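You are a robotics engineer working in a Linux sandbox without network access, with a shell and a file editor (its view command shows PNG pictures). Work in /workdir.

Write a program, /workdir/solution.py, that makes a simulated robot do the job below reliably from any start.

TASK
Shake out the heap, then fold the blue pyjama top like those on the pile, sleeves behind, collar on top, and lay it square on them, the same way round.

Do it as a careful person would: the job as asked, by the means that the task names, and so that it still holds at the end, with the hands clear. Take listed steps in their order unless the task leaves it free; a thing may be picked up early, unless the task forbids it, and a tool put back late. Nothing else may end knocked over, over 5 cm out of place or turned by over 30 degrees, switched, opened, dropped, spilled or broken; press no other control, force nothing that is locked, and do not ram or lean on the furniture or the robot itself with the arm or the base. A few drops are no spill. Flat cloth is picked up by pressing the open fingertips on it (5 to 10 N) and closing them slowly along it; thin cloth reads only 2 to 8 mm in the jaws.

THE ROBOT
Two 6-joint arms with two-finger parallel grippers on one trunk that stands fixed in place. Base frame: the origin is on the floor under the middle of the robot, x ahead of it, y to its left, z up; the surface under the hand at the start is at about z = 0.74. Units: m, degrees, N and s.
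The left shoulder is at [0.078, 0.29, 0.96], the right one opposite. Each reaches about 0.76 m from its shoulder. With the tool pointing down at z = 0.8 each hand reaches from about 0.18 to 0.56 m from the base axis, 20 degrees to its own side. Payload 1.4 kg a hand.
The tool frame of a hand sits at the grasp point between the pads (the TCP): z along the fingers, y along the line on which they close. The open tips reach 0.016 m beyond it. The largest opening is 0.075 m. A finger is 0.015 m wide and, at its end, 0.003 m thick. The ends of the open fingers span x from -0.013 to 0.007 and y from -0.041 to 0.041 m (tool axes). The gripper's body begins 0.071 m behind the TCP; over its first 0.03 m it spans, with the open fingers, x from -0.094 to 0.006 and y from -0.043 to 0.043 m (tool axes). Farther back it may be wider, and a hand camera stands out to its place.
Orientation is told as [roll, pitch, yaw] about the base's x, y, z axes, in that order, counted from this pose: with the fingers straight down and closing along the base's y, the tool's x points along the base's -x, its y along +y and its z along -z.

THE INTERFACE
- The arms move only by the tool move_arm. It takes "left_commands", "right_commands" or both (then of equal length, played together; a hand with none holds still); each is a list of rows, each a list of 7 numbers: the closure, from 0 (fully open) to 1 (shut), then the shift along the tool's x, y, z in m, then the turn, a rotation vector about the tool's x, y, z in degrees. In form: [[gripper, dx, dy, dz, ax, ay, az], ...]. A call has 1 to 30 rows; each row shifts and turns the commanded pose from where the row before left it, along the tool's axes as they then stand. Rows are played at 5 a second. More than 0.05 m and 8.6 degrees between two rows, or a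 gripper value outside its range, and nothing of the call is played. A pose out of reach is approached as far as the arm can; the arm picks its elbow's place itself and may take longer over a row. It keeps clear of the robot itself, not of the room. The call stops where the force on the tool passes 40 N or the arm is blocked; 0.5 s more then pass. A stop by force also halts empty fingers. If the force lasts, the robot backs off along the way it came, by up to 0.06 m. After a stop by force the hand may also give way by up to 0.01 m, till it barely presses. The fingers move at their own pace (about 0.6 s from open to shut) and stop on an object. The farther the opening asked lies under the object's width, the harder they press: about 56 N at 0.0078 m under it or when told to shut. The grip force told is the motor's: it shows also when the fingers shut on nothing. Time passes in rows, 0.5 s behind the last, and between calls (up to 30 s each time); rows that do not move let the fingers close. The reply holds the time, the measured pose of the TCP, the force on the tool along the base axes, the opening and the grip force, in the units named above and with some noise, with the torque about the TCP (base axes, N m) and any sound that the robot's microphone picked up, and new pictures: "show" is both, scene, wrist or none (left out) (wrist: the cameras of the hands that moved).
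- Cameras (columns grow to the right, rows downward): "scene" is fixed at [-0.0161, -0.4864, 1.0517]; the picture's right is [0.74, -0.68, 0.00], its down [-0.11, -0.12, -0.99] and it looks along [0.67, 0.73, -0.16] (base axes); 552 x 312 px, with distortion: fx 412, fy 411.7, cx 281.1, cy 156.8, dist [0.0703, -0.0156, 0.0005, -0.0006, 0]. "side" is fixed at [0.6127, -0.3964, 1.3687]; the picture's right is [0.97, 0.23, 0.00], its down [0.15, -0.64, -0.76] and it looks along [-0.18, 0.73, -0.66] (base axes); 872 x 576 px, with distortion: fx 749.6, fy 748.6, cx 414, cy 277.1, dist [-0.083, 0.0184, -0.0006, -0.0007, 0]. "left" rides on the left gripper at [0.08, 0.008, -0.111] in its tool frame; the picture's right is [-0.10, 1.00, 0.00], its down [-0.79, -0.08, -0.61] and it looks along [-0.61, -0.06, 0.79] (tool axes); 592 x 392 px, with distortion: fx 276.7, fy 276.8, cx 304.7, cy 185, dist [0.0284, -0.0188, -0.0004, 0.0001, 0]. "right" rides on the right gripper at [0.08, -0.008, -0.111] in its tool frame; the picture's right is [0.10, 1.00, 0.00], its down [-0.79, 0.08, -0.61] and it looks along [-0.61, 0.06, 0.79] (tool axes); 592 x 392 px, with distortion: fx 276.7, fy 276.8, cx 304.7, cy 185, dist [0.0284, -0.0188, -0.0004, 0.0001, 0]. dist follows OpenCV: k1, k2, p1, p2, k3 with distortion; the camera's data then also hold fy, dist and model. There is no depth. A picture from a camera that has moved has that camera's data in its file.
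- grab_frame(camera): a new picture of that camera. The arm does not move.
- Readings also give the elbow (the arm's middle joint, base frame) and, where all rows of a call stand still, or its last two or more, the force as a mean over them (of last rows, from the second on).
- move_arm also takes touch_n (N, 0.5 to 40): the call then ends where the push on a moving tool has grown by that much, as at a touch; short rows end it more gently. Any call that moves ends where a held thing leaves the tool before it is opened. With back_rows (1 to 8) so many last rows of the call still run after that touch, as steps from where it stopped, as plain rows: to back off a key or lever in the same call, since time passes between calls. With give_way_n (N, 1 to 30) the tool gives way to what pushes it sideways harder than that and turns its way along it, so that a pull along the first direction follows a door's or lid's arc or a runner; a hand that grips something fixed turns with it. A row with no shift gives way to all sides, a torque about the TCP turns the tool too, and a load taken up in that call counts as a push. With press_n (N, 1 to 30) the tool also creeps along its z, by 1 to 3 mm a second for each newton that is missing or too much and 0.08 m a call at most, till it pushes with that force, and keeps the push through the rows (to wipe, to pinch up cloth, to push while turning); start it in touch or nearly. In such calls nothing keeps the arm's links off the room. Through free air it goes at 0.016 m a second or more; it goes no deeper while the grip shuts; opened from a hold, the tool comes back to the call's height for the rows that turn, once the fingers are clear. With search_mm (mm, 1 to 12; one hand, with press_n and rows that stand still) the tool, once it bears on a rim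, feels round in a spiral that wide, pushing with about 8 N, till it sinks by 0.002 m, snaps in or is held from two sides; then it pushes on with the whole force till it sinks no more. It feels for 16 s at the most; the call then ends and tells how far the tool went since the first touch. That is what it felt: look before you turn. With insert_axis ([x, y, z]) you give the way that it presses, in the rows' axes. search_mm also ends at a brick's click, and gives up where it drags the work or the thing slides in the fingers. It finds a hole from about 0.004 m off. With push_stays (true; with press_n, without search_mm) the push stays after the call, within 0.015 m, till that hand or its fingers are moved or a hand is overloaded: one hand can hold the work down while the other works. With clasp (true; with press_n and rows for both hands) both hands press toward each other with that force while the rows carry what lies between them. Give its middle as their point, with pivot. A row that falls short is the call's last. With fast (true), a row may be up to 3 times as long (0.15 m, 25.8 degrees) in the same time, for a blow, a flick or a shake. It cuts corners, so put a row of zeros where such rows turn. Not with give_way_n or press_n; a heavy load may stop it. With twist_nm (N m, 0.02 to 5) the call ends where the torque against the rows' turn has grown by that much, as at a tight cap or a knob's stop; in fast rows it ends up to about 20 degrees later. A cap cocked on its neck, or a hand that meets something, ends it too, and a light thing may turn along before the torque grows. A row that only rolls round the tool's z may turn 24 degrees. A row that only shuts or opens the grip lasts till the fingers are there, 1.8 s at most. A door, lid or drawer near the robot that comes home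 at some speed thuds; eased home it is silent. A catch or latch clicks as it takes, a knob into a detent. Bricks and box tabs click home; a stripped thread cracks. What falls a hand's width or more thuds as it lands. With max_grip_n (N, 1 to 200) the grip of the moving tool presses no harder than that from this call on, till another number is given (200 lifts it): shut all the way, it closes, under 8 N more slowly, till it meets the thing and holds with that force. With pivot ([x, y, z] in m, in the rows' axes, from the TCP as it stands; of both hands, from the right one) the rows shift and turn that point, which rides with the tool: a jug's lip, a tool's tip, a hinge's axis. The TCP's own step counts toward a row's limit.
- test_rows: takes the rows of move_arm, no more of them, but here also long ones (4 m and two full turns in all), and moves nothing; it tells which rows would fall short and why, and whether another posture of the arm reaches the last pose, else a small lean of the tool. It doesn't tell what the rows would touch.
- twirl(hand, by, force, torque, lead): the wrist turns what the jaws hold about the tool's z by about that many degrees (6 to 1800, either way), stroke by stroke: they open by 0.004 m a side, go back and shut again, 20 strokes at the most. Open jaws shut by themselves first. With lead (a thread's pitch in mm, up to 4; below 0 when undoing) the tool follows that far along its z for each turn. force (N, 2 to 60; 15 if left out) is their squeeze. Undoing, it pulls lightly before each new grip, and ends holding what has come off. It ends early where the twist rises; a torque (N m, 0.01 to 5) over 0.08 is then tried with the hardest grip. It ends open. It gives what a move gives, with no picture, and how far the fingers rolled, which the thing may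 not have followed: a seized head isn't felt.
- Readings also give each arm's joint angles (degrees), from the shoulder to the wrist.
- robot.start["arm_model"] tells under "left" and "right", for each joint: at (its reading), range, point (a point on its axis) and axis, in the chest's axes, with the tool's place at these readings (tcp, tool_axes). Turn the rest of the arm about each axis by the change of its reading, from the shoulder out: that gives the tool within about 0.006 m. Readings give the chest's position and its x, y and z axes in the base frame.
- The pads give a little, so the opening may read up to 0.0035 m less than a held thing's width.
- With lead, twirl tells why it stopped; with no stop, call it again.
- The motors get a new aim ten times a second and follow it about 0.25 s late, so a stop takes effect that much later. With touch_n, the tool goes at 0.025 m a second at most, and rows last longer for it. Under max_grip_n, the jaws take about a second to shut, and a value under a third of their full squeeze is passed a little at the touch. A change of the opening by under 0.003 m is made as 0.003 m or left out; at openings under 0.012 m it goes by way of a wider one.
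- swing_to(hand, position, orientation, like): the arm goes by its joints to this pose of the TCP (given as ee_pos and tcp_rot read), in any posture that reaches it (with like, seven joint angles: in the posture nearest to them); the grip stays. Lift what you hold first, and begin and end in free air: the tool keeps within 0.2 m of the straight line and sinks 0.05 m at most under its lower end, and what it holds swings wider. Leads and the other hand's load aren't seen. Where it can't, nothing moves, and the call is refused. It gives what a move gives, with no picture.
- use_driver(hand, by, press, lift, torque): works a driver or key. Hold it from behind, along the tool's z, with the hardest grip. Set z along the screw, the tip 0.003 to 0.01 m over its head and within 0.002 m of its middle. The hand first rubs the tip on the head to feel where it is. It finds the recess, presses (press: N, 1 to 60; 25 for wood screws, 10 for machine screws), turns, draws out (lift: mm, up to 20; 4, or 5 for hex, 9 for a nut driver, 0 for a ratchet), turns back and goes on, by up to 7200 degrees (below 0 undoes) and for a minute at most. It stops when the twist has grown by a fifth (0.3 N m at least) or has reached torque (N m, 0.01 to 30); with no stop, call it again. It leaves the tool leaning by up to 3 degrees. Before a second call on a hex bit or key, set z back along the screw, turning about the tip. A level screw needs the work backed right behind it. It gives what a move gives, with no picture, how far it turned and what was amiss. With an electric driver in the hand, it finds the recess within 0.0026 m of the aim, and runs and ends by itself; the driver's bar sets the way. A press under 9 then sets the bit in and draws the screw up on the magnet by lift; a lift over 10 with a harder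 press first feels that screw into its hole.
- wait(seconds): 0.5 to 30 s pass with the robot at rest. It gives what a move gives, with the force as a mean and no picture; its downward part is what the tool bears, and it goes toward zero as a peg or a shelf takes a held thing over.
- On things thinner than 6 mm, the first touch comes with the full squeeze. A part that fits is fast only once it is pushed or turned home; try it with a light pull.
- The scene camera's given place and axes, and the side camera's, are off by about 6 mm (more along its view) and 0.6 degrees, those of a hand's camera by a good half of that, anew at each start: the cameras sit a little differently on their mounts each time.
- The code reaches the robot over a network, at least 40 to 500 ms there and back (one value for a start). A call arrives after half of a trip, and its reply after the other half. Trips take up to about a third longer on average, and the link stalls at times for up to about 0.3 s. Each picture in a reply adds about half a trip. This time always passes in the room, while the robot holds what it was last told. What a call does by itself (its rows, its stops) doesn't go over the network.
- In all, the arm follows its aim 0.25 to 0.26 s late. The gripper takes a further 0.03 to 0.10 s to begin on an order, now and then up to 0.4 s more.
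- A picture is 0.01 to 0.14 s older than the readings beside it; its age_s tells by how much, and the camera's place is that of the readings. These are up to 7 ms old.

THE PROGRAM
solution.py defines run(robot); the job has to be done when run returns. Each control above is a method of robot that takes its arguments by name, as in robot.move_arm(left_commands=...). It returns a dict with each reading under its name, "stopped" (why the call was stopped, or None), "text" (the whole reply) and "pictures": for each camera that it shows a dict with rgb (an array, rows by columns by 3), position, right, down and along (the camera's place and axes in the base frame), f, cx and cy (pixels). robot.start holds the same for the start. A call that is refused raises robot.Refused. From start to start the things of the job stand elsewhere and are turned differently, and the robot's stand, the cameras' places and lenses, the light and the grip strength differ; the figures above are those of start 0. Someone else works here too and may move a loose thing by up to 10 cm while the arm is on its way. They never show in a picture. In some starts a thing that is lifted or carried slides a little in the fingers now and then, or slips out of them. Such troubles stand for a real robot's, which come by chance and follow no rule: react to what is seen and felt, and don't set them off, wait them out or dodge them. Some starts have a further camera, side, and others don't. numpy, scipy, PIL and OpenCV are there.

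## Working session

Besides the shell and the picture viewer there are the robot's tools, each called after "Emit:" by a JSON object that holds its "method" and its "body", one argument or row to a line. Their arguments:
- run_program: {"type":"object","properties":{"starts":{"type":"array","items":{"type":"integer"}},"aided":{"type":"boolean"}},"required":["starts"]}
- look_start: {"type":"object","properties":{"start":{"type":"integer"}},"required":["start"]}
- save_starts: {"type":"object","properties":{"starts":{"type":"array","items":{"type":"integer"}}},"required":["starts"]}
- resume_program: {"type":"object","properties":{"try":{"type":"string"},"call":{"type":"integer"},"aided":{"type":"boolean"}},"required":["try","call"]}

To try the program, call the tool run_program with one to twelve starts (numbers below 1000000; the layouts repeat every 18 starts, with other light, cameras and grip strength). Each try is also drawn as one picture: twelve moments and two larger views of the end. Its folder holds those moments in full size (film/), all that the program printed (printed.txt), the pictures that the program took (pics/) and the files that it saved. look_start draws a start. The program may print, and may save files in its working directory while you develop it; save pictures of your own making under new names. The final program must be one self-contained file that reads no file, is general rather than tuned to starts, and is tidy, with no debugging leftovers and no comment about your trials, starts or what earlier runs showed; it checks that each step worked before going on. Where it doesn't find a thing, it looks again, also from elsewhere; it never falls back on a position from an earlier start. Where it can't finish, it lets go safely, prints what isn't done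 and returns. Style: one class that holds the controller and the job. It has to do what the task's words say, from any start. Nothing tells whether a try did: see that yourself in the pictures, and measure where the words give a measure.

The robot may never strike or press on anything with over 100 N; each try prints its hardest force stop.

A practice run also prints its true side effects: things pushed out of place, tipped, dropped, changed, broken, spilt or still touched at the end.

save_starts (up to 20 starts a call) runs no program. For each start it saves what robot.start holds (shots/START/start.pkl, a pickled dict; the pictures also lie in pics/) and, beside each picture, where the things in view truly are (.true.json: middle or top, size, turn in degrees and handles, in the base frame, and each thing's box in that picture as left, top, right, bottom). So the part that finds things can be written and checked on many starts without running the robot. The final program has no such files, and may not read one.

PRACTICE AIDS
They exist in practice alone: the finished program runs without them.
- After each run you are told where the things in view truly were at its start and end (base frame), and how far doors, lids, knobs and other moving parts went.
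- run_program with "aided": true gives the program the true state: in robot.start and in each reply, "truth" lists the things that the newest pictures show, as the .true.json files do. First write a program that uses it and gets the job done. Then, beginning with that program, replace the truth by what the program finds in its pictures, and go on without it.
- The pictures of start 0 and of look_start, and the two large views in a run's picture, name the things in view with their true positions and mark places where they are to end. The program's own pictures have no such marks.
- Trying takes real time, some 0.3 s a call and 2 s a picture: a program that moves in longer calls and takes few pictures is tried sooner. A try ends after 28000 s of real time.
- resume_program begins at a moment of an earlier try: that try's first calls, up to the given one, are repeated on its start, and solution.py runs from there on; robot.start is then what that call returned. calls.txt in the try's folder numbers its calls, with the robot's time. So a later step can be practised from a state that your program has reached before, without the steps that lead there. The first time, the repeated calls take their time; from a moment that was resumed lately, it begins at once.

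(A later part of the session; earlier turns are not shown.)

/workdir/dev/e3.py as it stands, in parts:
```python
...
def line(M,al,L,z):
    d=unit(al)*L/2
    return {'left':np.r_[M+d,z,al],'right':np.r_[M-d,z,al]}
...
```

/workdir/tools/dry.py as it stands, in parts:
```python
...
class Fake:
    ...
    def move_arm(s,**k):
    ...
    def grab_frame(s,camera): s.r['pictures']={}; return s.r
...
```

View /workdir/tmp/a.png

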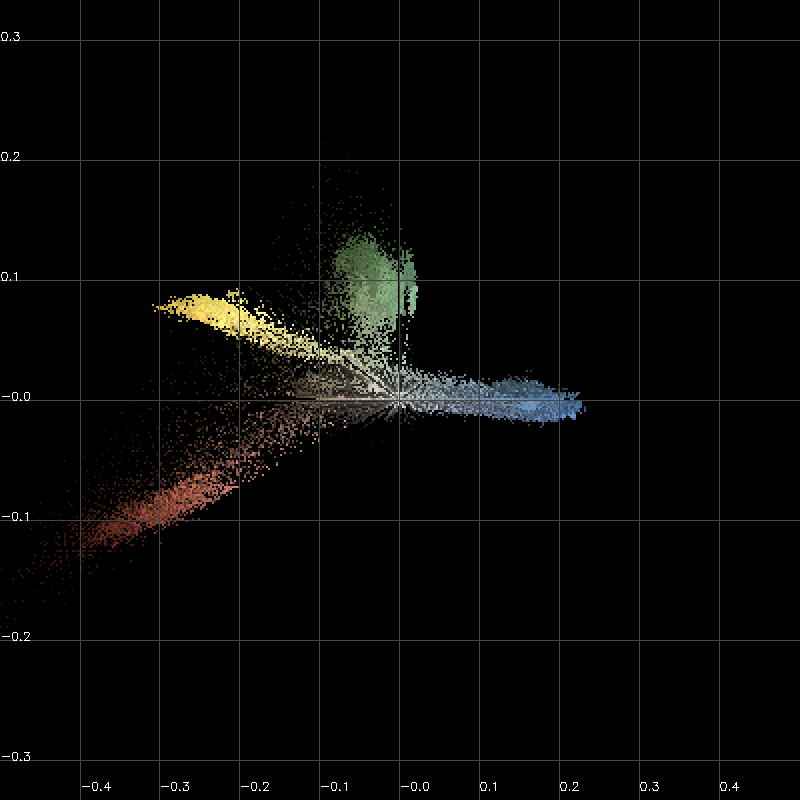

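```bash
mkdir -p /workdir/src && cd /workdir && cat > src/a_head.py <<'E'
"""Fold the blue pyjama top and lay it on the pile of folded tops.

The top stays face up throughout. For each fold the hands pinch the two ends of the fold line,
lift until the cloth beyond the line hangs free, and lay it down so that this part ends underneath.
The first lift takes the whole top into the air, where it is shaken out; the last one ends on the pile.

A pose is [x, y, z, yaw, tilt, lean] of the fingertips. Tilt turns the tool about the line on which
the fingers close, so both tips stay level; lean turns it sideways.
"""
import cv2
import numpy as np
from scipy.optimize import least_squares
from scipy.spatial import cKDTree
from scipy.spatial.transform import Rotation

HANDS = ('left', 'right')
TABLE = 0.74
TIP = 0.015                       # from the TCP to the fingertips
DOWN = np.diag([-1.0, 1.0, -1.0])  # tool axes with the fingers straight down
UP = np.array([0, 0, 1.0, 0, 0, 0])

# The arm: base of each shoulder, link lengths, and the stand that carries both.
SHOULDER = {'left': np.array([0.06, 0.3, 0.96]), 'right': np.array([0.06, -0.3, 0.96])}
UPPER_ARM, FOREARM, WRIST, ELBOW_BEND = 0.264, 0.2522, 0.074, np.radians(13.76)
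STAND_MIDDLE, STAND_HALF = np.array([0.04, 0, 0.83]), np.array([0.12, 0.41, 0.03])

# Balls that cover the gripper and its camera (x, y, z from the fingertips, radius), then the arm.
GRIPPER_BALLS = np.array(
    [[x, y, z, 0.008] for x in (-0.09, -0.044, 0.002) for y in (-0.042, 0.042) for z in (-0.089, -0.115)]
    + [[-0.044, 0, -0.14, 0.037], [-0.044, 0, -0.185, 0.045], [0.08, 0, -0.126, 0.02],
       [0.04, 0, -0.14, 0.012], [-0.005, 0, -0.05, 0.02]])
RADII = np.r_[GRIPPER_BALLS[:, 3], [0.05] * 2, [0.045] * 7]

# The cut of the tops: u runs from the hem to the collar, v from the middle to the left.
HALF_CUT = np.array([(0, 0.1675), (0.264, 0.169), (0.251, 0.213), (0.343, 0.263), (0.414, 0.142),
                     (0.443, 0.067), (0.453, 0.055), (0.441, 0.03), (0.438, 0)])
CUT = np.vstack([HALF_CUT, HALF_CUT[-2::-1] * [1, -1]])
LENGTH, HALF_SPAN = HALF_CUT.max(axis=0)


# ---------------------------------------------------------------- geometry

def unit(degrees):
    return np.array([np.cos(np.radians(degrees)), np.sin(np.radians(degrees))])


def heading_of(vector):
    return np.degrees(np.arctan2(vector[1], vector[0]))


def wrapped(degrees):
    return (degrees + 180) % 360 - 180


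def dot(a, b):
    return (a * b).sum(-1)


def axes_of(poses):
    """Tool axes (as columns) of one pose or of many."""
    euler = np.asarray(poses, float)[..., [3, 5, 4]] * [1, 1, -1]
    turns = Rotation.from_euler('ZXY', euler.reshape(-1, 3), degrees=True).as_matrix()
    return (turns @ DOWN).reshape(euler.shape[:-1] + (3, 3))


def pose_of(point, axes):
    yaw, lean, tilt = Rotation.from_matrix(axes @ DOWN).as_euler('ZXY', degrees=True)
    return np.r_[point, yaw, -tilt, lean]


def posture(hand, poses):
    """For each pose: the room left to the joints' limits (degrees), and the middles of the arm's balls."""
    tip, axes = poses[..., :3], axes_of(poses)
    x, z, base = axes[..., 0], axes[..., 2], SHOULDER[hand]
    knuckle = tip - (0.1663 + TIP) * z - 0.044 * x
    azimuth = np.arctan2(knuckle[..., 1] - base[1], knuckle[..., 0] - base[0])
    out = np.stack([np.cos(azimuth), np.sin(azimuth), 0 * azimuth], -1)
    side = np.cross([0, 0, 1.0], out)
    link = z - dot(z, side)[..., None] * side
    link /= np.linalg.norm(link, axis=-1, keepdims=True) + 1e-12
    wrist, shoulder = knuckle - WRIST * link, base + 0.02 * out
    ahead, above = dot(wrist - shoulder, out), (wrist - shoulder)[..., 2]
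    span = np.hypot(ahead, above)
    bend = np.arccos(np.clip((span ** 2 - UPPER_ARM ** 2 - FOREARM ** 2) / (2 * UPPER_ARM * FOREARM), -1, 1))
    rise = np.arctan2(ahead, above) - np.arctan2(FOREARM * np.sin(bend), UPPER_ARM + FOREARM * np.cos(bend))
    pitch = np.arctan2(dot(link, out), link[..., 2]) - rise - bend - ELBOW_BEND
    swing = np.arcsin(np.clip(dot(z, side), -1, 1))
    across = np.cross(side, link)
    roll = np.arctan2(dot(np.cross(across, x), z), dot(across, x))
    joints = np.degrees(np.stack([rise, bend + ELBOW_BEND, pitch, swing, roll], -1))
    slack = np.concatenate([700 * (UPPER_ARM + FOREARM - span)[..., None],
                            [118, 175, 88, 88, 118] - abs(wrapped(joints))], -1)
    elbow = shoulder + UPPER_ARM * (out * np.sin(rise)[..., None] + np.cos(rise)[..., None] * [0, 0, 1])
    arm = ([wrist, (wrist + knuckle) / 2] + [elbow + t * (wrist - elbow) for t in (0, 0.25, 0.5, 0.75)]
           + [shoulder + t * (elbow - shoulder) for t in (0.3, 0.55, 0.8)])
    gripper = tip[..., None, :] + np.einsum('...ij,kj->...ki', axes, GRIPPER_BALLS[:, :3])
    return slack, np.concatenate([gripper, np.stack(arm, -2)], -2)


def box_distance(points, half):
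    beyond = abs(points) - half
    return np.linalg.norm(np.maximum(beyond, 0), axis=-1) + np.minimum(beyond.max(-1), 0)


def ball_gaps(one, other):
    apart = np.linalg.norm(one[..., :, None, :] - other[..., None, :, :], axis=-1)
    return (apart - RADII[:, None] - RADII).min(-1)


# ---------------------------------------------------------------- the outline of a top

def outline(**values):
    """A top on a plane: the middle of its hem, its heading, and the lines at which it is folded under."""
    return {'x': 0.0, 'y': 0.0, 'z': TABLE + 0.003, 'heading': 0.0, 'scale': 1.0, 'crease': -1.0,
            'left': 1.0, 'left_slant': 0.0, 'right': 1.0, 'right_slant': 0.0, **values}


def point_on(top, u, v):
    ahead, left = unit(top['heading']), unit(top['heading'] + 90)
    return np.array([top['x'], top['y']]) + top['scale'] * (np.multiply.outer(u, ahead) + np.multiply.outer(v, left))


def cloth_coordinates(top, points):
    offset = (points[..., :2] - [top['x'], top['y']]) / top['scale']
    return offset @ unit(top['heading']), offset @ unit(top['heading'] + 90)


def fold_line(top, side, u):
    """How far from the middle the fold on that side lies."""
    return top[side] + top[side + '_slant'] * (u / LENGTH - 0.5)


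def outside_by(top, points):
    """Distance of points from the outline, negative inside."""
    u, v = cloth_coordinates(top, points)
    edges = np.roll(CUT, -1, axis=0) - CUT
    du, dv = u[..., None] - CUT[:, 0], v[..., None] - CUT[:, 1]
    along = np.clip((du * edges[:, 0] + dv * edges[:, 1]) / dot(edges, edges), 0, 1)
    distance = np.hypot(du - along * edges[:, 0], dv - along * edges[:, 1]).min(-1)
    crossings = ((dv < 0) != (dv < edges[:, 1])) & (du < edges[:, 0] * dv / (edges[:, 1] + 1e-12))
    distance = np.where(crossings.sum(-1) % 2, -distance, distance)
    return np.max([distance, v - fold_line(top, 'left', u), -v - fold_line(top, 'right', u), top['crease'] - u], 0)


def rim_of(top):
    """Points all round the outline."""
    steps = np.linspace(0, 1, 12, endpoint=False)[:, None, None]
    u, v = (CUT + steps * (np.roll(CUT, -1, axis=0) - CUT)).reshape(-1, 2).T
    u = np.maximum(u, top['crease'])
    return point_on(top, u, np.clip(v, -fold_line(top, 'right', u), fold_line(top, 'left', u)))


# ---------------------------------------------------------------- pictures

def find_colour(rgb, colour):
    """The pixels of that colour, the pixels where something may hide it, and the points of its visible edge."""
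    red, green, blue = np.moveaxis(cv2.GaussianBlur(rgb.astype(np.float32), (0, 0), 0.8), 2, 0)
    total = red + green + blue + 12
    blueness, greenness = (blue - red) / total, (green - (red + blue) / 2) / total
    plain = (blueness > -0.14) & (blueness < 0.06) & (abs(greenness) < 0.05)
    light = np.percentile(total[plain], 85) if plain.any() else 0
    tint, least = (blueness, 0.08) if colour == 'blue' else (np.where(blueness > -0.12, greenness, 0), 0.06)
    kernel = np.ones((5, 5), np.uint8)
    core = cv2.erode((tint > least).astype(np.uint8), kernel)
    dark = cv2.morphologyEx((plain & (total < 0.5 * light)).astype(np.uint8), cv2.MORPH_OPEN, kernel)
    printed = ((blueness < -0.14) & (greenness > 0.03)).astype(np.uint8)
    hidden = cv2.dilate(dark | cv2.erode(printed, kernel[:3, :3]), kernel, iterations=2) > 0
    hidden[:3], hidden[-3:], hidden[:, :3], hidden[:, -3:] = True, True, True, True
    mask = np.zeros_like(core)
    if core.sum() < 100:
        return mask > 0, hidden, np.zeros((0, 2))
    ground = plain & (total > 0.6 * light)
    level = 0.45 * np.median(tint[core > 0]) + 0.55 * (np.median(tint[ground]) if ground.any() else 0)
    found = (tint > level).astype(np.uint8) & cv2.dilate(core, kernel, iterations=3)
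    contours = cv2.findContours(found, cv2.RETR_EXTERNAL, cv2.CHAIN_APPROX_NONE)[0]
    contours = [c for c in contours if len(c) > 40]
    cv2.drawContours(mask, contours, -1, 1, cv2.FILLED)
    edge = np.vstack([c[:, 0] for c in contours] + [np.zeros((0, 2), int)])
    return mask > 0, hidden, edge[~hidden[edge[:, 1], edge[:, 0]]].astype(float)


def lens_of(picture):
    matrix = [[picture['f'], 0, picture['cx']], [0, picture.get('fy', picture['f']), picture['cy']], [0, 0, 1]]
    return np.array(matrix, float), np.array(picture.get('dist', np.zeros(5)), float)


E
cat > src/b_ctrl.py <<'E'
class Folder:
    """Moves the arms, finds the things with the hand cameras, and does the job."""

    def __init__(self, robot):
        self.robot = robot
        self.reading = robot.start
        self.offset = {hand: np.zeros(6) for hand in HANDS}   # true tool from read tool: turn, shift
        self.aim = {hand: self.measured(hand) for hand in HANDS}
        self.closure = {hand: float(np.clip(1 - self.opening(hand) / 0.075, 0, 1)) for hand in HANDS}
        self.holding = set()
        self.wall = 0.8
        self.pile = None

    # ------------------------------------------------------------ moving

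    def read_tool(self, hand):
        axes = Rotation.from_euler('xyz', self.reading[hand + '_tcp_rot'], degrees=True).as_matrix() @ DOWN
        return self.reading[hand + '_ee_pos'] + TIP * axes[:, 2], axes

    def measured(self, hand):
        tip, axes = self.read_tool(hand)
        turn, shift = Rotation.from_rotvec(self.offset[hand][:3]).as_matrix(), self.offset[hand][3:]
        return pose_of(tip + axes @ shift, axes @ turn)

    def opening(self, hand):
        return self.reading[hand + '_grip_width']

    def rows(self, hand, poses, closures):
        """The rows of move_arm that lead from the present aim through the poses."""
        poses = np.vstack([self.aim[hand], poses])
        axes = axes_of(poses) @ Rotation.from_rotvec(-self.offset[hand][:3]).as_matrix()
        tcp = poses[:, :3] - axes @ (self.offset[hand][3:] + [0, 0, TIP])
        shifts = np.einsum('nji,nj->ni', axes[:-1], np.diff(tcp, axis=0))
        turns = Rotation.from_matrix(axes[:-1].transpose(0, 2, 1) @ axes[1:]).as_rotvec(degrees=True)
        return np.c_[np.clip(closures, 0, 1), shifts, turns].tolist()

    def spaced(self, ways, step, turn):
        """Poses from the present aims through the ways' poses, in step for both hands."""
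        keys = np.array([np.vstack([self.aim[hand], way]) for hand, way in ways.items()])
        tracks = []
        for start, end in zip(keys.transpose(1, 0, 2), keys.transpose(1, 0, 2)[1:]):
            size = max(np.linalg.norm((end - start)[:, :3], axis=1).max() / step,
                       abs(end - start)[:, 3:].sum(1).max() / turn)
            tracks.extend(np.linspace(start, end, max(int(np.ceil(size)), 1) + 1)[1:])
        return dict(zip(ways, np.array(tracks).transpose(1, 0, 2)))

    def move(self, ways, closure=None, step=0.044, rest=0, **options):
        """Go straight through the poses. Tells whether the hands got to the end."""
        tracks = self.spaced(ways, step, 8.5)
        count = len(next(iter(tracks.values())))
        closures = {}
        for hand, track in tracks.items():
            last = self.closure[hand] if closure is None or hand in self.holding else closure
            closures[hand] = np.r_[np.linspace(self.closure[hand], last, count + 1)[1:], [last] * rest]
            tracks[hand] = np.vstack([track] + [track[-1]] * rest)
        for first in range(0, count + rest, 30):
            part = slice(first, first + 30)
            commands = {hand + '_commands': self.rows(hand, track[part], closures[hand][part])
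                        for hand, track in tracks.items()}
            self.reading = self.robot.move_arm(**commands, **options)
            cut_short = self.reading.get('stopped') or any('reach' in key for key in self.reading)
            for hand, track in tracks.items():
                self.aim[hand], self.closure[hand] = track[part][-1].copy(), closures[hand][part][-1]
                if cut_short:
                    self.aim[hand] = self.measured(hand)
                elif 'press_n' in options:
                    self.aim[hand][:3] = self.measured(hand)[:3] - [0, 0, 0.003]
            if cut_short:
                return False
        return True

    def stay(self, hands, rows, closure=None, **options):
        """Rows that keep the aim, while the fingers move or the tool presses."""
        return self.move({hand: [self.aim[hand]] * rows for hand in hands}, closure, **options)

    def strain(self, tracks):
        """For each pose, how far it goes beyond the arms' reach, into the room or toward the other arm."""
        balls, terms = {}, []
        for hand in HANDS:
            slack, balls[hand] = posture(hand, tracks.get(hand, self.aim[hand]))
            if hand not in tracks:
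                continue
            points = balls[hand]
            free = [box_distance(points - STAND_MIDDLE, STAND_HALF), self.wall - points[..., 0], points[..., 2] - TABLE]
            if self.pile is not None:
                u, v = cloth_coordinates(self.pile, points)
                local = np.stack([u - (LENGTH + self.pile['crease']) / 2, v, points[..., 2] - TABLE], -1)
                free.append(box_distance(local, [0.118, 0.098, self.pile['z'] + 0.01 - TABLE]))
            free = np.stack([(distance - RADII).min(-1) for distance in free], -1)
            terms += [4 * np.maximum(4 - slack, 0), 2000 * np.maximum(0.014 - free, 0)]
        terms.append(800 * np.maximum(0.04 - ball_gaps(balls['left'], balls['right']), 0))
        return np.concatenate(terms, -1)

    def eased(self, tracks, firmness, before=None):
        """The tracks with their angles changed as little and as smoothly as the arms' limits allow."""
        hands = list(tracks)
        wanted = np.hstack([tracks[hand][:, 3:] for hand in hands])
        count, width = wanted.shape
        steps = np.eye(count) - np.eye(count, k=-1)
        smooth = np.kron(np.vstack([0.3 * steps, (steps @ steps)[1:]]), np.eye(width))
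        start = np.tile(np.hstack([(before or self.aim)[hand][3:] for hand in hands]), count)
        weights = np.hstack([np.broadcast_to(firmness, (count, 3))] * len(hands)).ravel()
        stiffness = smooth.T @ smooth + np.diag(weights ** 2)
        pull = smooth.T @ smooth @ start + weights ** 2 * wanted.ravel()

        def turned(angles):
            parts = np.hsplit(angles.reshape(count, width), len(hands))
            return {hand: np.c_[tracks[hand][:, :3], part] for hand, part in zip(hands, parts)}

        def cost(angles):
            return (self.strain(turned(angles)) ** 2).sum() + angles @ stiffness @ angles - 2 * pull @ angles

        angles, damping = wanted.ravel().copy(), 0.01
        for _ in range(40):
            strain, now = self.strain(turned(angles)), cost(angles)
            slopes = np.stack([self.strain(turned(angles + np.tile(nudge, count))) - strain
                               for nudge in 0.05 * np.eye(width)], -1) / 0.05
            matrix = stiffness.copy()
            for row, slope in enumerate(slopes):
                block = slice(row * width, (row + 1) * width)
                matrix[block, block] += slope.T @ slope
            gradient = np.einsum('nkw,nk->nw', slopes, strain).ravel() + stiffness @ angles - pull
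            for _ in range(8):
                trial = angles - np.linalg.solve(matrix + damping * np.eye(len(angles)), gradient)
                gain = now - cost(trial)
                if gain > 0:
                    angles, damping = trial, damping / 4
                    break
                damping = 5 * damping + 0.01
            if gain < 0.05:
                break
        return turned(angles)

    def follow(self, ways, closure=None, step=0.03, rest=0, exact=False, firmness=(0.3, 0.1, 0.1)):
        """Go through the poses with angles that suit the arms; with exact, the last angles are kept."""
        for _ in range(3):
            tracks = self.spaced(ways, step, 8.0)
            weights = np.tile(firmness, (len(next(iter(tracks.values()))), 1))
            if exact:
                weights[-1] = 100
            done = self.move(self.eased(tracks, weights), closure, rest=rest)
            if done or any(self.opening(hand) < 0.001 for hand in self.holding):
                return done
            missed = sum(np.linalg.norm(track[:, :3] - self.aim[hand][:3], axis=1) for hand, track in tracks.items())
            ways = {hand: track[min(missed.argmin() + 2, len(track) - 1):] for hand, track in tracks.items()}
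        return False

    # ------------------------------------------------------------ seeing

    def view(self, hand, picture):
        """A picture with its camera's place and axes in the frame of the tool as it is read."""
        tip, axes = self.read_tool(hand)
        return {'hand': hand, 'rgb': picture['rgb'], 'lens': lens_of(picture), 'tip': tip, 'axes': axes,
                'place': axes.T @ (picture['position'] - tip),
                'frame': axes.T @ np.array([picture['right'], picture['down'], picture['along']], float).T}

    def snap(self, hands=HANDS):
        views = []
        for hand in hands:
            picture = self.robot.grab_frame(camera=hand)['pictures'][hand]
            views.append(self.view(hand, picture))
        return views

    @staticmethod
    def camera_of(view, offset):
        turn = Rotation.from_rotvec(offset[:3]).as_matrix()
        return view['tip'] + view['axes'] @ (offset[3:] + turn @ view['place']), view['axes'] @ turn @ view['frame']

    def survey(self, views, colour, z, cell=0.005):
        """A map of the plane at height z: 1 where the colour is seen, -1 where it is not, 0 where hidden."""
        grid = np.stack(np.meshgrid(np.arange(-0.2, 1.1, cell), np.arange(-1.0, 0.8, cell), indexing='ij'), -1)
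        votes = np.zeros(grid.shape[:2], np.float32)
        for view in views:
            mask, hidden, _ = find_colour(view['rgb'], colour)
            place, frame = self.camera_of(view, self.offset[view['hand']])
            local = (np.dstack([grid, np.full(votes.shape, z)]) - place) @ frame
            near = np.hypot(local[..., 0], local[..., 1]) < 1.4 * local[..., 2]
            pixels = np.full(grid.shape, -1, np.float32)
            pixels[near] = cv2.projectPoints(local[near], np.zeros(3), np.zeros(3), *view['lens'])[0][:, 0]
            seen = np.where(mask, 1, np.where(hidden, 0, -0.7)).astype(np.float32)
            votes += cv2.remap(seen, pixels, None, cv2.INTER_NEAREST)
        return grid, np.sign(votes)

    def search(self, views, colour, top, headings, cell=0.005):
        """The outline at the place and heading where it covers the colour best."""
        grid, votes = self.survey(views, colour, top['z'], cell)
        middle_u = (LENGTH + max(top['crease'], 0)) / 2
        half = int((LENGTH - middle_u + 0.09) / cell)
        patch = (np.stack(np.mgrid[-half:half + 1, -half:half + 1], -1)) * cell
        best = (-np.inf, top)
        for heading in headings:
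            x, y = -middle_u * unit(heading)
            inside = outside_by({**top, 'x': x, 'y': y, 'heading': heading}, patch) < 0
            scores = cv2.matchTemplate(votes, inside.astype(np.float32), cv2.TM_CCORR)
            row, column = np.unravel_index(scores.argmax(), scores.shape)
            if scores[row, column] > best[0]:
                x, y = grid[row + half, column + half] + [x, y]
                best = (scores[row, column], {**top, 'x': x, 'y': y, 'heading': float(heading)})
        return best[1]

    def fit(self, views, colour, top, spread, calibrate=False):
        """Fit the outline to the colour's edges. Spread names the values to fit and how far each may be off.

        With calibrate, the offsets of the true tools from the read ones are fitted too. The result
        tells how much of the outline was seen, how much of the edge agrees, and what sticks out.
        """
        rays = []
        for view in views:
            edge = find_colour(view['rgb'], colour)[2]
            if len(edge) > 30:
                flat = cv2.undistortPoints(edge[::1 + len(edge) // 300, None], *view['lens'])[:, 0]
                rays.append((view, np.c_[flat, np.ones(len(flat))]))
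        if not rays:
            return {**top, 'seen': 0.0, 'agrees': 0.0, 'sticks_out': 0.0}
        spread = {'x': 0.05, 'y': 0.05, 'heading': 10.0, **spread}
        tools = np.tile(np.r_[[np.radians(3)] * 3, [0.003] * 3], 2 * calibrate)
        sigmas = np.r_[list(spread.values()), tools, [np.radians(0.35)] * 3 * len(rays)]

        def unpack(guess):
            values, offsets, wobbles = np.split(guess * sigmas, [len(spread), len(spread) + len(tools)])
            shape = {**top, **{name: top[name] + value for name, value in zip(spread, values)}}
            offsets = dict(zip(HANDS, offsets.reshape(2, 6))) if calibrate else self.offset
            edges = []
            for (view, directions), wobble in zip(rays, wobbles.reshape(-1, 3)):
                place, frame = self.camera_of(view, offsets[view['hand']] + np.r_[wobble, 0, 0, 0])
                sight = directions @ frame.T
                edges.append(place + sight * (shape['z'] - place[2]) / np.minimum(sight[:, 2:], -0.05))
            return shape, offsets, np.vstack(edges)

        def misfit(guess, tolerance):
            shape, _, edges = unpack(guess)
            distance = outside_by(shape, edges)
            return np.r_[300 * distance / np.sqrt(1 + (distance / tolerance) ** 2), guess]

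        guess = np.zeros(len(sigmas))
        for tolerance in (0.04, 0.012, 0.004):
            guess = least_squares(misfit, guess, args=(tolerance,), max_nfev=15, ftol=1e-4).x
        shape, offsets, edges = unpack(guess)
        distance = outside_by(shape, edges)
        shape['seen'] = np.mean(cKDTree(edges[:, :2]).query(rim_of(shape))[0] < 0.012)
        shape['agrees'] = np.mean(abs(distance) < 0.008)
        shape['sticks_out'] = np.percentile(distance, 98)
        if calibrate:
            shape['offsets'] = offsets
        return shape

E
cat > tools/tvis.py <<'E'
import sys,pickle,json,glob,time
exec(open('/workdir/src/a_head.py').read()+open('/workdir/src/b_ctrl.py').read())
np.set_printoptions(precision=3,suppress=True,linewidth=160)
class R: pass
errs=[]
for n in sys.argv[1:]:
    r=R(); r.start=pickle.load(open(f'/workdir/shots/{n}/start.pkl','rb')); th={}
    for f in glob.glob(f'/workdir/shots/{n}/pics/*.true.json'):
        for t in json.load(open(f))['things']: th[t['name']]=t
    T=th['blue pyjama top']; oc=np.array(T['own_corners'])[:,:2]; o=(oc[0]+oc[1])/2; hd=heading_of(T['neck'][:2]-o)
    b=Folder(r); t=time.time(); V=[b.view(h,r.start['pictures'][h]) for h in HANDS]
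    s=b.search(V,'blue',outline(),range(-180,180,10)); t1=time.time()-t
    s=b.fit(V,'blue',s,{'scale':0.005},True); e=np.r_[(point_on(s,0.22,0)-o-0.22*unit(hd))*1000,s['heading']-hd,(s['scale']-1)*100]; errs.append(e)
    print(n,e.round(1),'seen %.2f agr %.2f out %.3f'%(s['seen'],s['agrees'],s['sticks_out']),[np.r_[np.degrees(v[:3]),v[3:]*1000].round(1) for v in s['offsets'].values()],'%.1f %.1fs'%(t1,time.time()-t))
print(np.mean(errs,0),np.std(errs,0))
E
python3 tools/tvis.py $(ls shots | sort -n) | sed 's/array//g'
```

```text
0 [ 3.7 -3.3  0.7 -1.2] seen 0.95 agr 0.98 out 0.002 [([ 0.5, -0.5,  2. ,  0.6, -0.2, -9.2]), ([-4.1, -1.2,  0.4, -0.6,  0. , -2. ])] 0.3 0.3s
1 [ 8.4  2.3  1.9 -1.2] seen 0.93 agr 0.95 out 0.002 [([-1.8, -1. , -0.5, -0.4,  0.9, -2.1]), ([-0.4,  1.9, -1.2,  0.4, -0.9, -9. ])] 0.2 0.3s
2 [ 7.8 -0.7  1.8 -1.4] seen 0.93 agr 0.93 out 0.003 [([-1.9,  0.7, -3. , -0.1, -0.9, -6.9]), ([-0.5, -2.8,  1.7,  0.1,  0.9, -8.4])] 0.2 0.3s
3 [ 7.4  0.1 -0.7 -1. ] seen 0.86 agr 0.98 out 0.002 [([-0.2, -4.3, -1. ,  0.1,  1.9, -5.4]), ([ 2. , -0.9,  2.1, -0. , -1.8, -4.1])] 0.2 0.3s
4 [ 1.9  6.8  1.1 -0.7] seen 0.97 agr 0.96 out 0.002 [([ 0.5, -1.2, -3.9, -1.9, -1.2, -1.9]), ([ 1. , -1.2, -3.9,  1.9,  1.3, -6.1])] 0.2 0.3s
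5 [ 4.5  9.3 -0.4 -0.6] seen 0.98 agr 0.99 out 0.002 [([ 2.7, -2.2, -1.6, -1.3, -2.8, -1.3]), ([ 0. ,  3.5,  0.4,  1.2,  2.9, -7.2])] 0.2 0.3s
6 [ 2.9 -2.9  1.  -0.9] seen 0.90 agr 0.97 out 0.003 [([ 0.7, -2.9, -3.1, -0.3, -3.9, -6.9]), ([-3.4, -2.8,  0.4,  0.2,  3.9, -6.8])] 0.2 0.3s
7 [ 3.7 -9.2 -1.2  0. ] seen 0.93 agr 0.97 out 0.002 [([-1.5, -0.7,  0.7,  0.1, -3.8, -2.2]), ([-0.3, -3.6, -0.4, -0.2,  3.7, -0.7])] 0.2 0.3s
8 [  9.6 -12.   -3.5  -0.6] seen 0.95 agr 0.98 out 0.002 [([ 2.5,  0.7,  0.8,  0.3, -5.7, -7.8]), ([ 0.2, -4. ,  1.4, -0.4,  5.7, -2.3])] 0.2 0.3s
9 [ 2.9  2.2  0.1 -0.5] seen 0.90 agr 0.97 out 0.002 [([ 0.5, -1.5,  1.7,  0.2,  5. , -1.3]), ([ 1.2,  0.1,  1.7, -0.1, -4.9, -0.9])] 0.2 0.3s
10 [ 2.8  0.7 -0.1 -1. ] seen 0.97 agr 0.96 out 0.003 [([-0.2,  2.4, -0.9,  0.2,  5.7, -2.6]), ([ 1.4,  2.6, -0.3, -0.2, -5.7, -2.8])] 0.2 0.3s
11 [ 1.  -6.5  0.1 -0.7] seen 0.99 agr 0.97 out 0.002 [([-0.5,  4.8,  1.6,  0.7,  4.2, -0.5]), ([-1.4, -0.9,  0.2, -0.7, -4.2, -4.2])] 0.2 0.3s
12 [ 8.3  4.6 -2.4 -0.3] seen 0.93 agr 1.00 out 0.002 [([ 1.2, -5.1,  2.1, -0.8, -3.1, -0.4]), ([-0.6,  1.6,  0.4,  0.7,  3.2, -5.9])] 0.2 0.3s
13 [ 3.5 -0.2 -0.2 -0.9] seen 0.98 agr 0.95 out 0.002 [([ 0.6,  0.3, -1.2, -0.4,  1.1, -3.9]), ([-1.6, -1.3,  0.3,  0.4, -1.1, -4.5])] 0.2 0.3s
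14 [ 1.3 -7.8 -3.  -1.1] seen 0.98 agr 0.95 out 0.002 [([-0.7, -0.8, -0.9,  0.2,  2.3, -7.7]), ([ 0.2, -0.2,  2.8, -0.2, -2.3, -2.1])] 0.2 0.3s
15 [ 3.7  7.   0.5 -0.7] seen 1.00 agr 0.97 out 0.003 [([-0.5, -4. ,  0.4,  0.5,  1.5, -2.9]), ([-0.6, -0.1,  3. , -0.4, -1.5, -3.5])] 0.2 0.3s
16 [ 6.5 -3.3  1.1 -1.1] seen 0.93 agr 0.98 out 0.003 [([-1.8,  0.7,  0.5,  0.3,  0.7, -5.8]), ([ 0.1, -1.7,  0.1, -0.4, -0.7, -4.8])] 0.2 0.3s
17 [ 1.6  4.2 -2.9 -1.1] seen 0.98 agr 0.98 out 0.002 [([-4.4,  1.3,  2.4, -0.5,  8.7, -3.9]), ([ 4.4,  5.8,  3.2,  0.6, -8.8, -0.6])] 0.2 0.3s
18 [-1.7 -1.6  0.9 -0.2] seen 1.00 agr 1.00 out 0.002 [([ 0.1,  0.1,  1.7,  0.3, -4.6, -2.5]), ([-3.1, -1.4,  0.7, -0.5,  4.6, -3.5])] 0.2 0.3s
19 [ 6.9  1.4  0.4 -1.6] seen 0.93 agr 0.98 out 0.002 [([-1.6, -1.3,  1. ,  0.3,  1.7, -7.8]), ([-0.3,  2.2,  0.5, -0.4, -1.6, -6.9])] 0.2 0.3s
20 [ 5.8  1.1  1.8 -0.7] seen 1.00 agr 0.97 out 0.003 [([-2.3, -0.1, -2.9, -0.4, -1.6, -2.1]), ([-0.5, -2.6,  2.4,  0.4,  1.5, -5.1])] 0.2 0.3s
21 [ 5.9  3.3 -0.2 -0.7] seen 0.94 agr 0.98 out 0.002 [([-0.3, -4.4, -1.2,  0.6, -4.3, -8.8]), ([ 1.9, -1.7,  1. , -0.6,  4.2, -0.8])] 0.2 0.3s
22 [ 3.9  5.9  0.9 -0.7] seen 0.93 agr 0.98 out 0.002 [([-0.2, -1.8, -3.5, -1.3, -1.8, -1.2]), ([ 0.9, -1.4, -3.3,  1.3,  1.9, -8.6])] 0.2 0.3s
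23 [ 8.4  7.4 -0.  -0.9] seen 0.93 agr 0.98 out 0.002 [([ 2.3, -3. , -2.3, -0.4, -0.9, -3. ]), ([-0.8,  3. ,  0.3,  0.3,  0.9, -7.2])] 0.2 0.3s
24 [ 3.8 -3.4 -1.1 -0.4] seen 0.91 agr 0.98 out 0.002 [([ 0.6, -2.6, -1.1, -0.2, -6.7, -3.9]), ([-3.4, -3.3,  2. ,  0.1,  6.8, -4.7])] 0.2 0.3s
25 [ 11.3 -10.2  -1.5  -0.9] seen 0.94 agr 0.99 out 0.002 [([-2.4, -2.1,  0.4, -0.6, -3.6, -5.7]), ([-0.3, -3.7, -0.9,  0.6,  3.6, -5.3])] 0.2 0.3s
1000 [ 2.9 -3.7 -2.4 -1.3] seen 0.98 agr 0.96 out 0.002 [([-1.2,  2.6,  1. ,  0.2,  6.6, -5.8]), ([ 0.4,  3.2,  1.4, -0.1, -6.6, -2.4])] 0.2 0.3s
1001 [ 2.4 -0.4  0.4 -0.6] seen 1.00 agr 0.98 out 0.002 [([ 0.6,  5.3,  1.3,  0.1,  1.1, -5.1]), ([-1.3, -0.2, -0.1, -0.1, -1.1, -0.5])] 0.2 0.3s
1002 [ 2.6 10.1  1.  -0.9] seen 0.90 agr 0.99 out 0.003 [([ 0.6, -5. , -0.9, -0.9, -3.8, -5.4]), ([-0.7,  1. , -2.8,  0.7,  3.9, -8.3])] 0.2 0.3s
1003 [ 5.9  1.7  0.  -0.5] seen 0.94 agr 0.95 out 0.003 [([ 1. ,  0.2, -1.9, -0. , -2.7, -2. ]), ([-1. , -1.9,  0.5, -0. ,  2.7, -5.2])] 0.2 0.3s
50000 [ 3.9  1.1  1.6 -0.5] seen 1.00 agr 0.98 out 0.003 [([-0. , -0.2, -4.8, -1.2,  0.1,  1.9]), ([ 0.1,  0.2, -0.8,  1.2, -0. , -7.6])] 0.2 0.3s
50001 [ 5.6  1.  -0.6 -1.1] seen 1.00 agr 0.97 out 0.002 [([-0.6, -4.2,  1.1,  1. ,  0.6, -5.8]), ([-0.4, -0.1,  3.5, -1. , -0.6, -5.9])] 0.2 0.3s
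50002 [ 5.2 -1.1  0.7 -1.5] seen 0.94 agr 0.97 out 0.003 [([-1.6,  1.3,  1. ,  0.6,  0.8, -3.3]), ([  0.4,  -1.7,   0.4,  -0.6,  -0.7, -11.4])] 0.2 0.3s
50003 [ 2.6 10.8  1.1 -1.6] seen 0.82 agr 0.95 out 0.003 [([-4. ,  1.7, -1.6,  0.1, 10.2, -6.4]), ([  3.5,   5.3,  -0.7,  -0. , -10.3,   1.4])] 0.2 0.3s
700000 [ 2.8 -4.9  0.2 -1.2] seen 0.93 agr 0.98 out 0.003 [([-1.3,  0.9,  1.2,  1.3,  3.5, -5.2]), ([ 0. , -2.3,  1.2, -1.3, -3.6, -3.6])] 0.2 0.3s
700001 [-15.9  83.7 -68.2   0.4] seen 0.41 agr 0.36 out 0.134 [([-5.3,  5.2, -7.6, -1.4, -0. ,  2.8]), ([ 2. ,  2.7,  5.6,  1.2, -0.2,  1. ])] 0.2 0.5s
700002 [ 1.4  2.3  1.8 -0.9] seen 0.96 agr 0.97 out 0.002 [([-0.2,  0.3,  1. , -0.1,  0.7, -3.8]), ([-4.2, -0.7, -0.3,  0.1, -0.7, -4.6])] 0.2 0.3s
700003 [ 7.5  1.2  1.6 -1. ] seen 0.92 agr 0.97 out 0.003 [([-1.8, -0.7, -0.2, -0.3,  2.1, -1.6]), ([-0.2,  2.1, -1.8,  0.3, -2.1, -7.4])] 0.2 0.3s
[ 4.016  2.557 -1.786 -0.839] [ 4.25  14.374 11.015  0.421]
```

```bash
cd /workdir && cat > tools/templ.py <<'E'
import sys,pickle,json,glob,time,os
exec(open('/workdir/src/a_head.py').read()+open('/workdir/src/b_ctrl.py').read())
np.set_printoptions(precision=4,suppress=True,linewidth=160)
U=[];sc=[];tr=[]
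for n in sorted(os.listdir('shots')):
    st=pickle.load(open(f'/workdir/shots/{n}/start.pkl','rb')); th={}
    for f in glob.glob(f'/workdir/shots/{n}/pics/*.true.json'):
        for t in json.load(open(f))['things']: th[t['name']]=t
    T=th['blue pyjama top']; oc=np.array(T['own_corners'])[:,:2]; o=(oc[0]+oc[1])/2; hd=heading_of(T['neck'][:2]-o)
    top=outline(x=o[0],y=o[1],heading=hd); tr.append(np.ravel(cloth_coordinates(top,np.vstack([oc,T['neck'][:2]]))))
    if 'side' not in st['pictures']: continue
    p=st['pictures']['side']; e=find_colour(p['rgb'],'blue')[2]
    if len(e)<300: continue
    fl=cv2.undistortPoints(e[:,None],*lens_of(p))[:,0]; d=np.c_[fl,np.ones(len(fl))]@np.array([p['right'],p['down'],p['along']])
    def pts(x):
        dd=d@Rotation.from_rotvec(x[:3]).as_matrix().T; c=p['position']+x[3:6]; return c+dd*(0.7425-c[2])/dd[:,2:]
    def res(x,s):
        r=outside_by({**top,'scale':0.99},pts(x)); return np.r_[100*r/np.sqrt(1+(r/s)**2),x[:3]/0.01,x[3:]/0.006]
    x=np.zeros(6)
    for s in(0.02,0.006,0.003): x=least_squares(res,x,args=(s,),x_scale=0.01).x
    P=pts(x); r=outside_by({**top,'scale':0.99},P); sc.append(x[3:]@p['along']); U.append(np.c_[cloth_coordinates(top,P)][abs(r)<0.01])
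U=np.vstack(U); print(np.mean(tr,0),np.std(tr,0)); print('along',np.mean(sc),np.std(sc),len(sc))
im=np.full((1000,1200,3),255,np.uint8); px=lambda u,v:(int(600-v*2000),int(950-u*2000))
for u,v in U: x,y=px(u,v); im[y,x]=(200,100,0)
for a,b in zip(CUT,np.roll(CUT,-1,0)): cv2.line(im,px(*a),px(*b),(0,0,255),1)
def res(x):
    global CUT
    H=np.c_[np.r_[0,x[:8]],np.r_[x[8:],0]]; CUT=np.vstack([H,H[-2::-1]*[1,-1]])+0; r=outside_by(outline(),U[::5]); return np.r_[r,(x-x0)*0.5]
x0=np.r_[HALF_CUT[1:,0],HALF_CUT[:-1,1]]*0.99; x=least_squares(res,x0,loss='cauchy',f_scale=0.002).x; res(x); print(CUT[:9])
for a,b in zip(CUT,np.roll(CUT,-1,0)): cv2.line(im,px(*a),px(*b),(0,160,0),1)
cv2.imwrite('tmp/a.png',im)
E
python3 tools/templ.py
```

```text
[-0.      0.      0.3462  0.3459  0.4344  0.1665 -0.1665 -0.2522  0.2524  0.    ] [0.0002 0.0002 0.0005 0.0006 0.0002 0.0001 0.0001 0.0004 0.0004 0.    ]
along -0.002990049165340842 0.0034951809419387337 38
[[0.     0.1661]
 [0.2635 0.1662]
 [0.2473 0.207 ]
 [0.3396 0.2638]
 [0.399  0.1628]
 [0.4383 0.0661]
 [0.4498 0.0546]
 [0.4388 0.0371]
 [0.4333 0.    ]]
```

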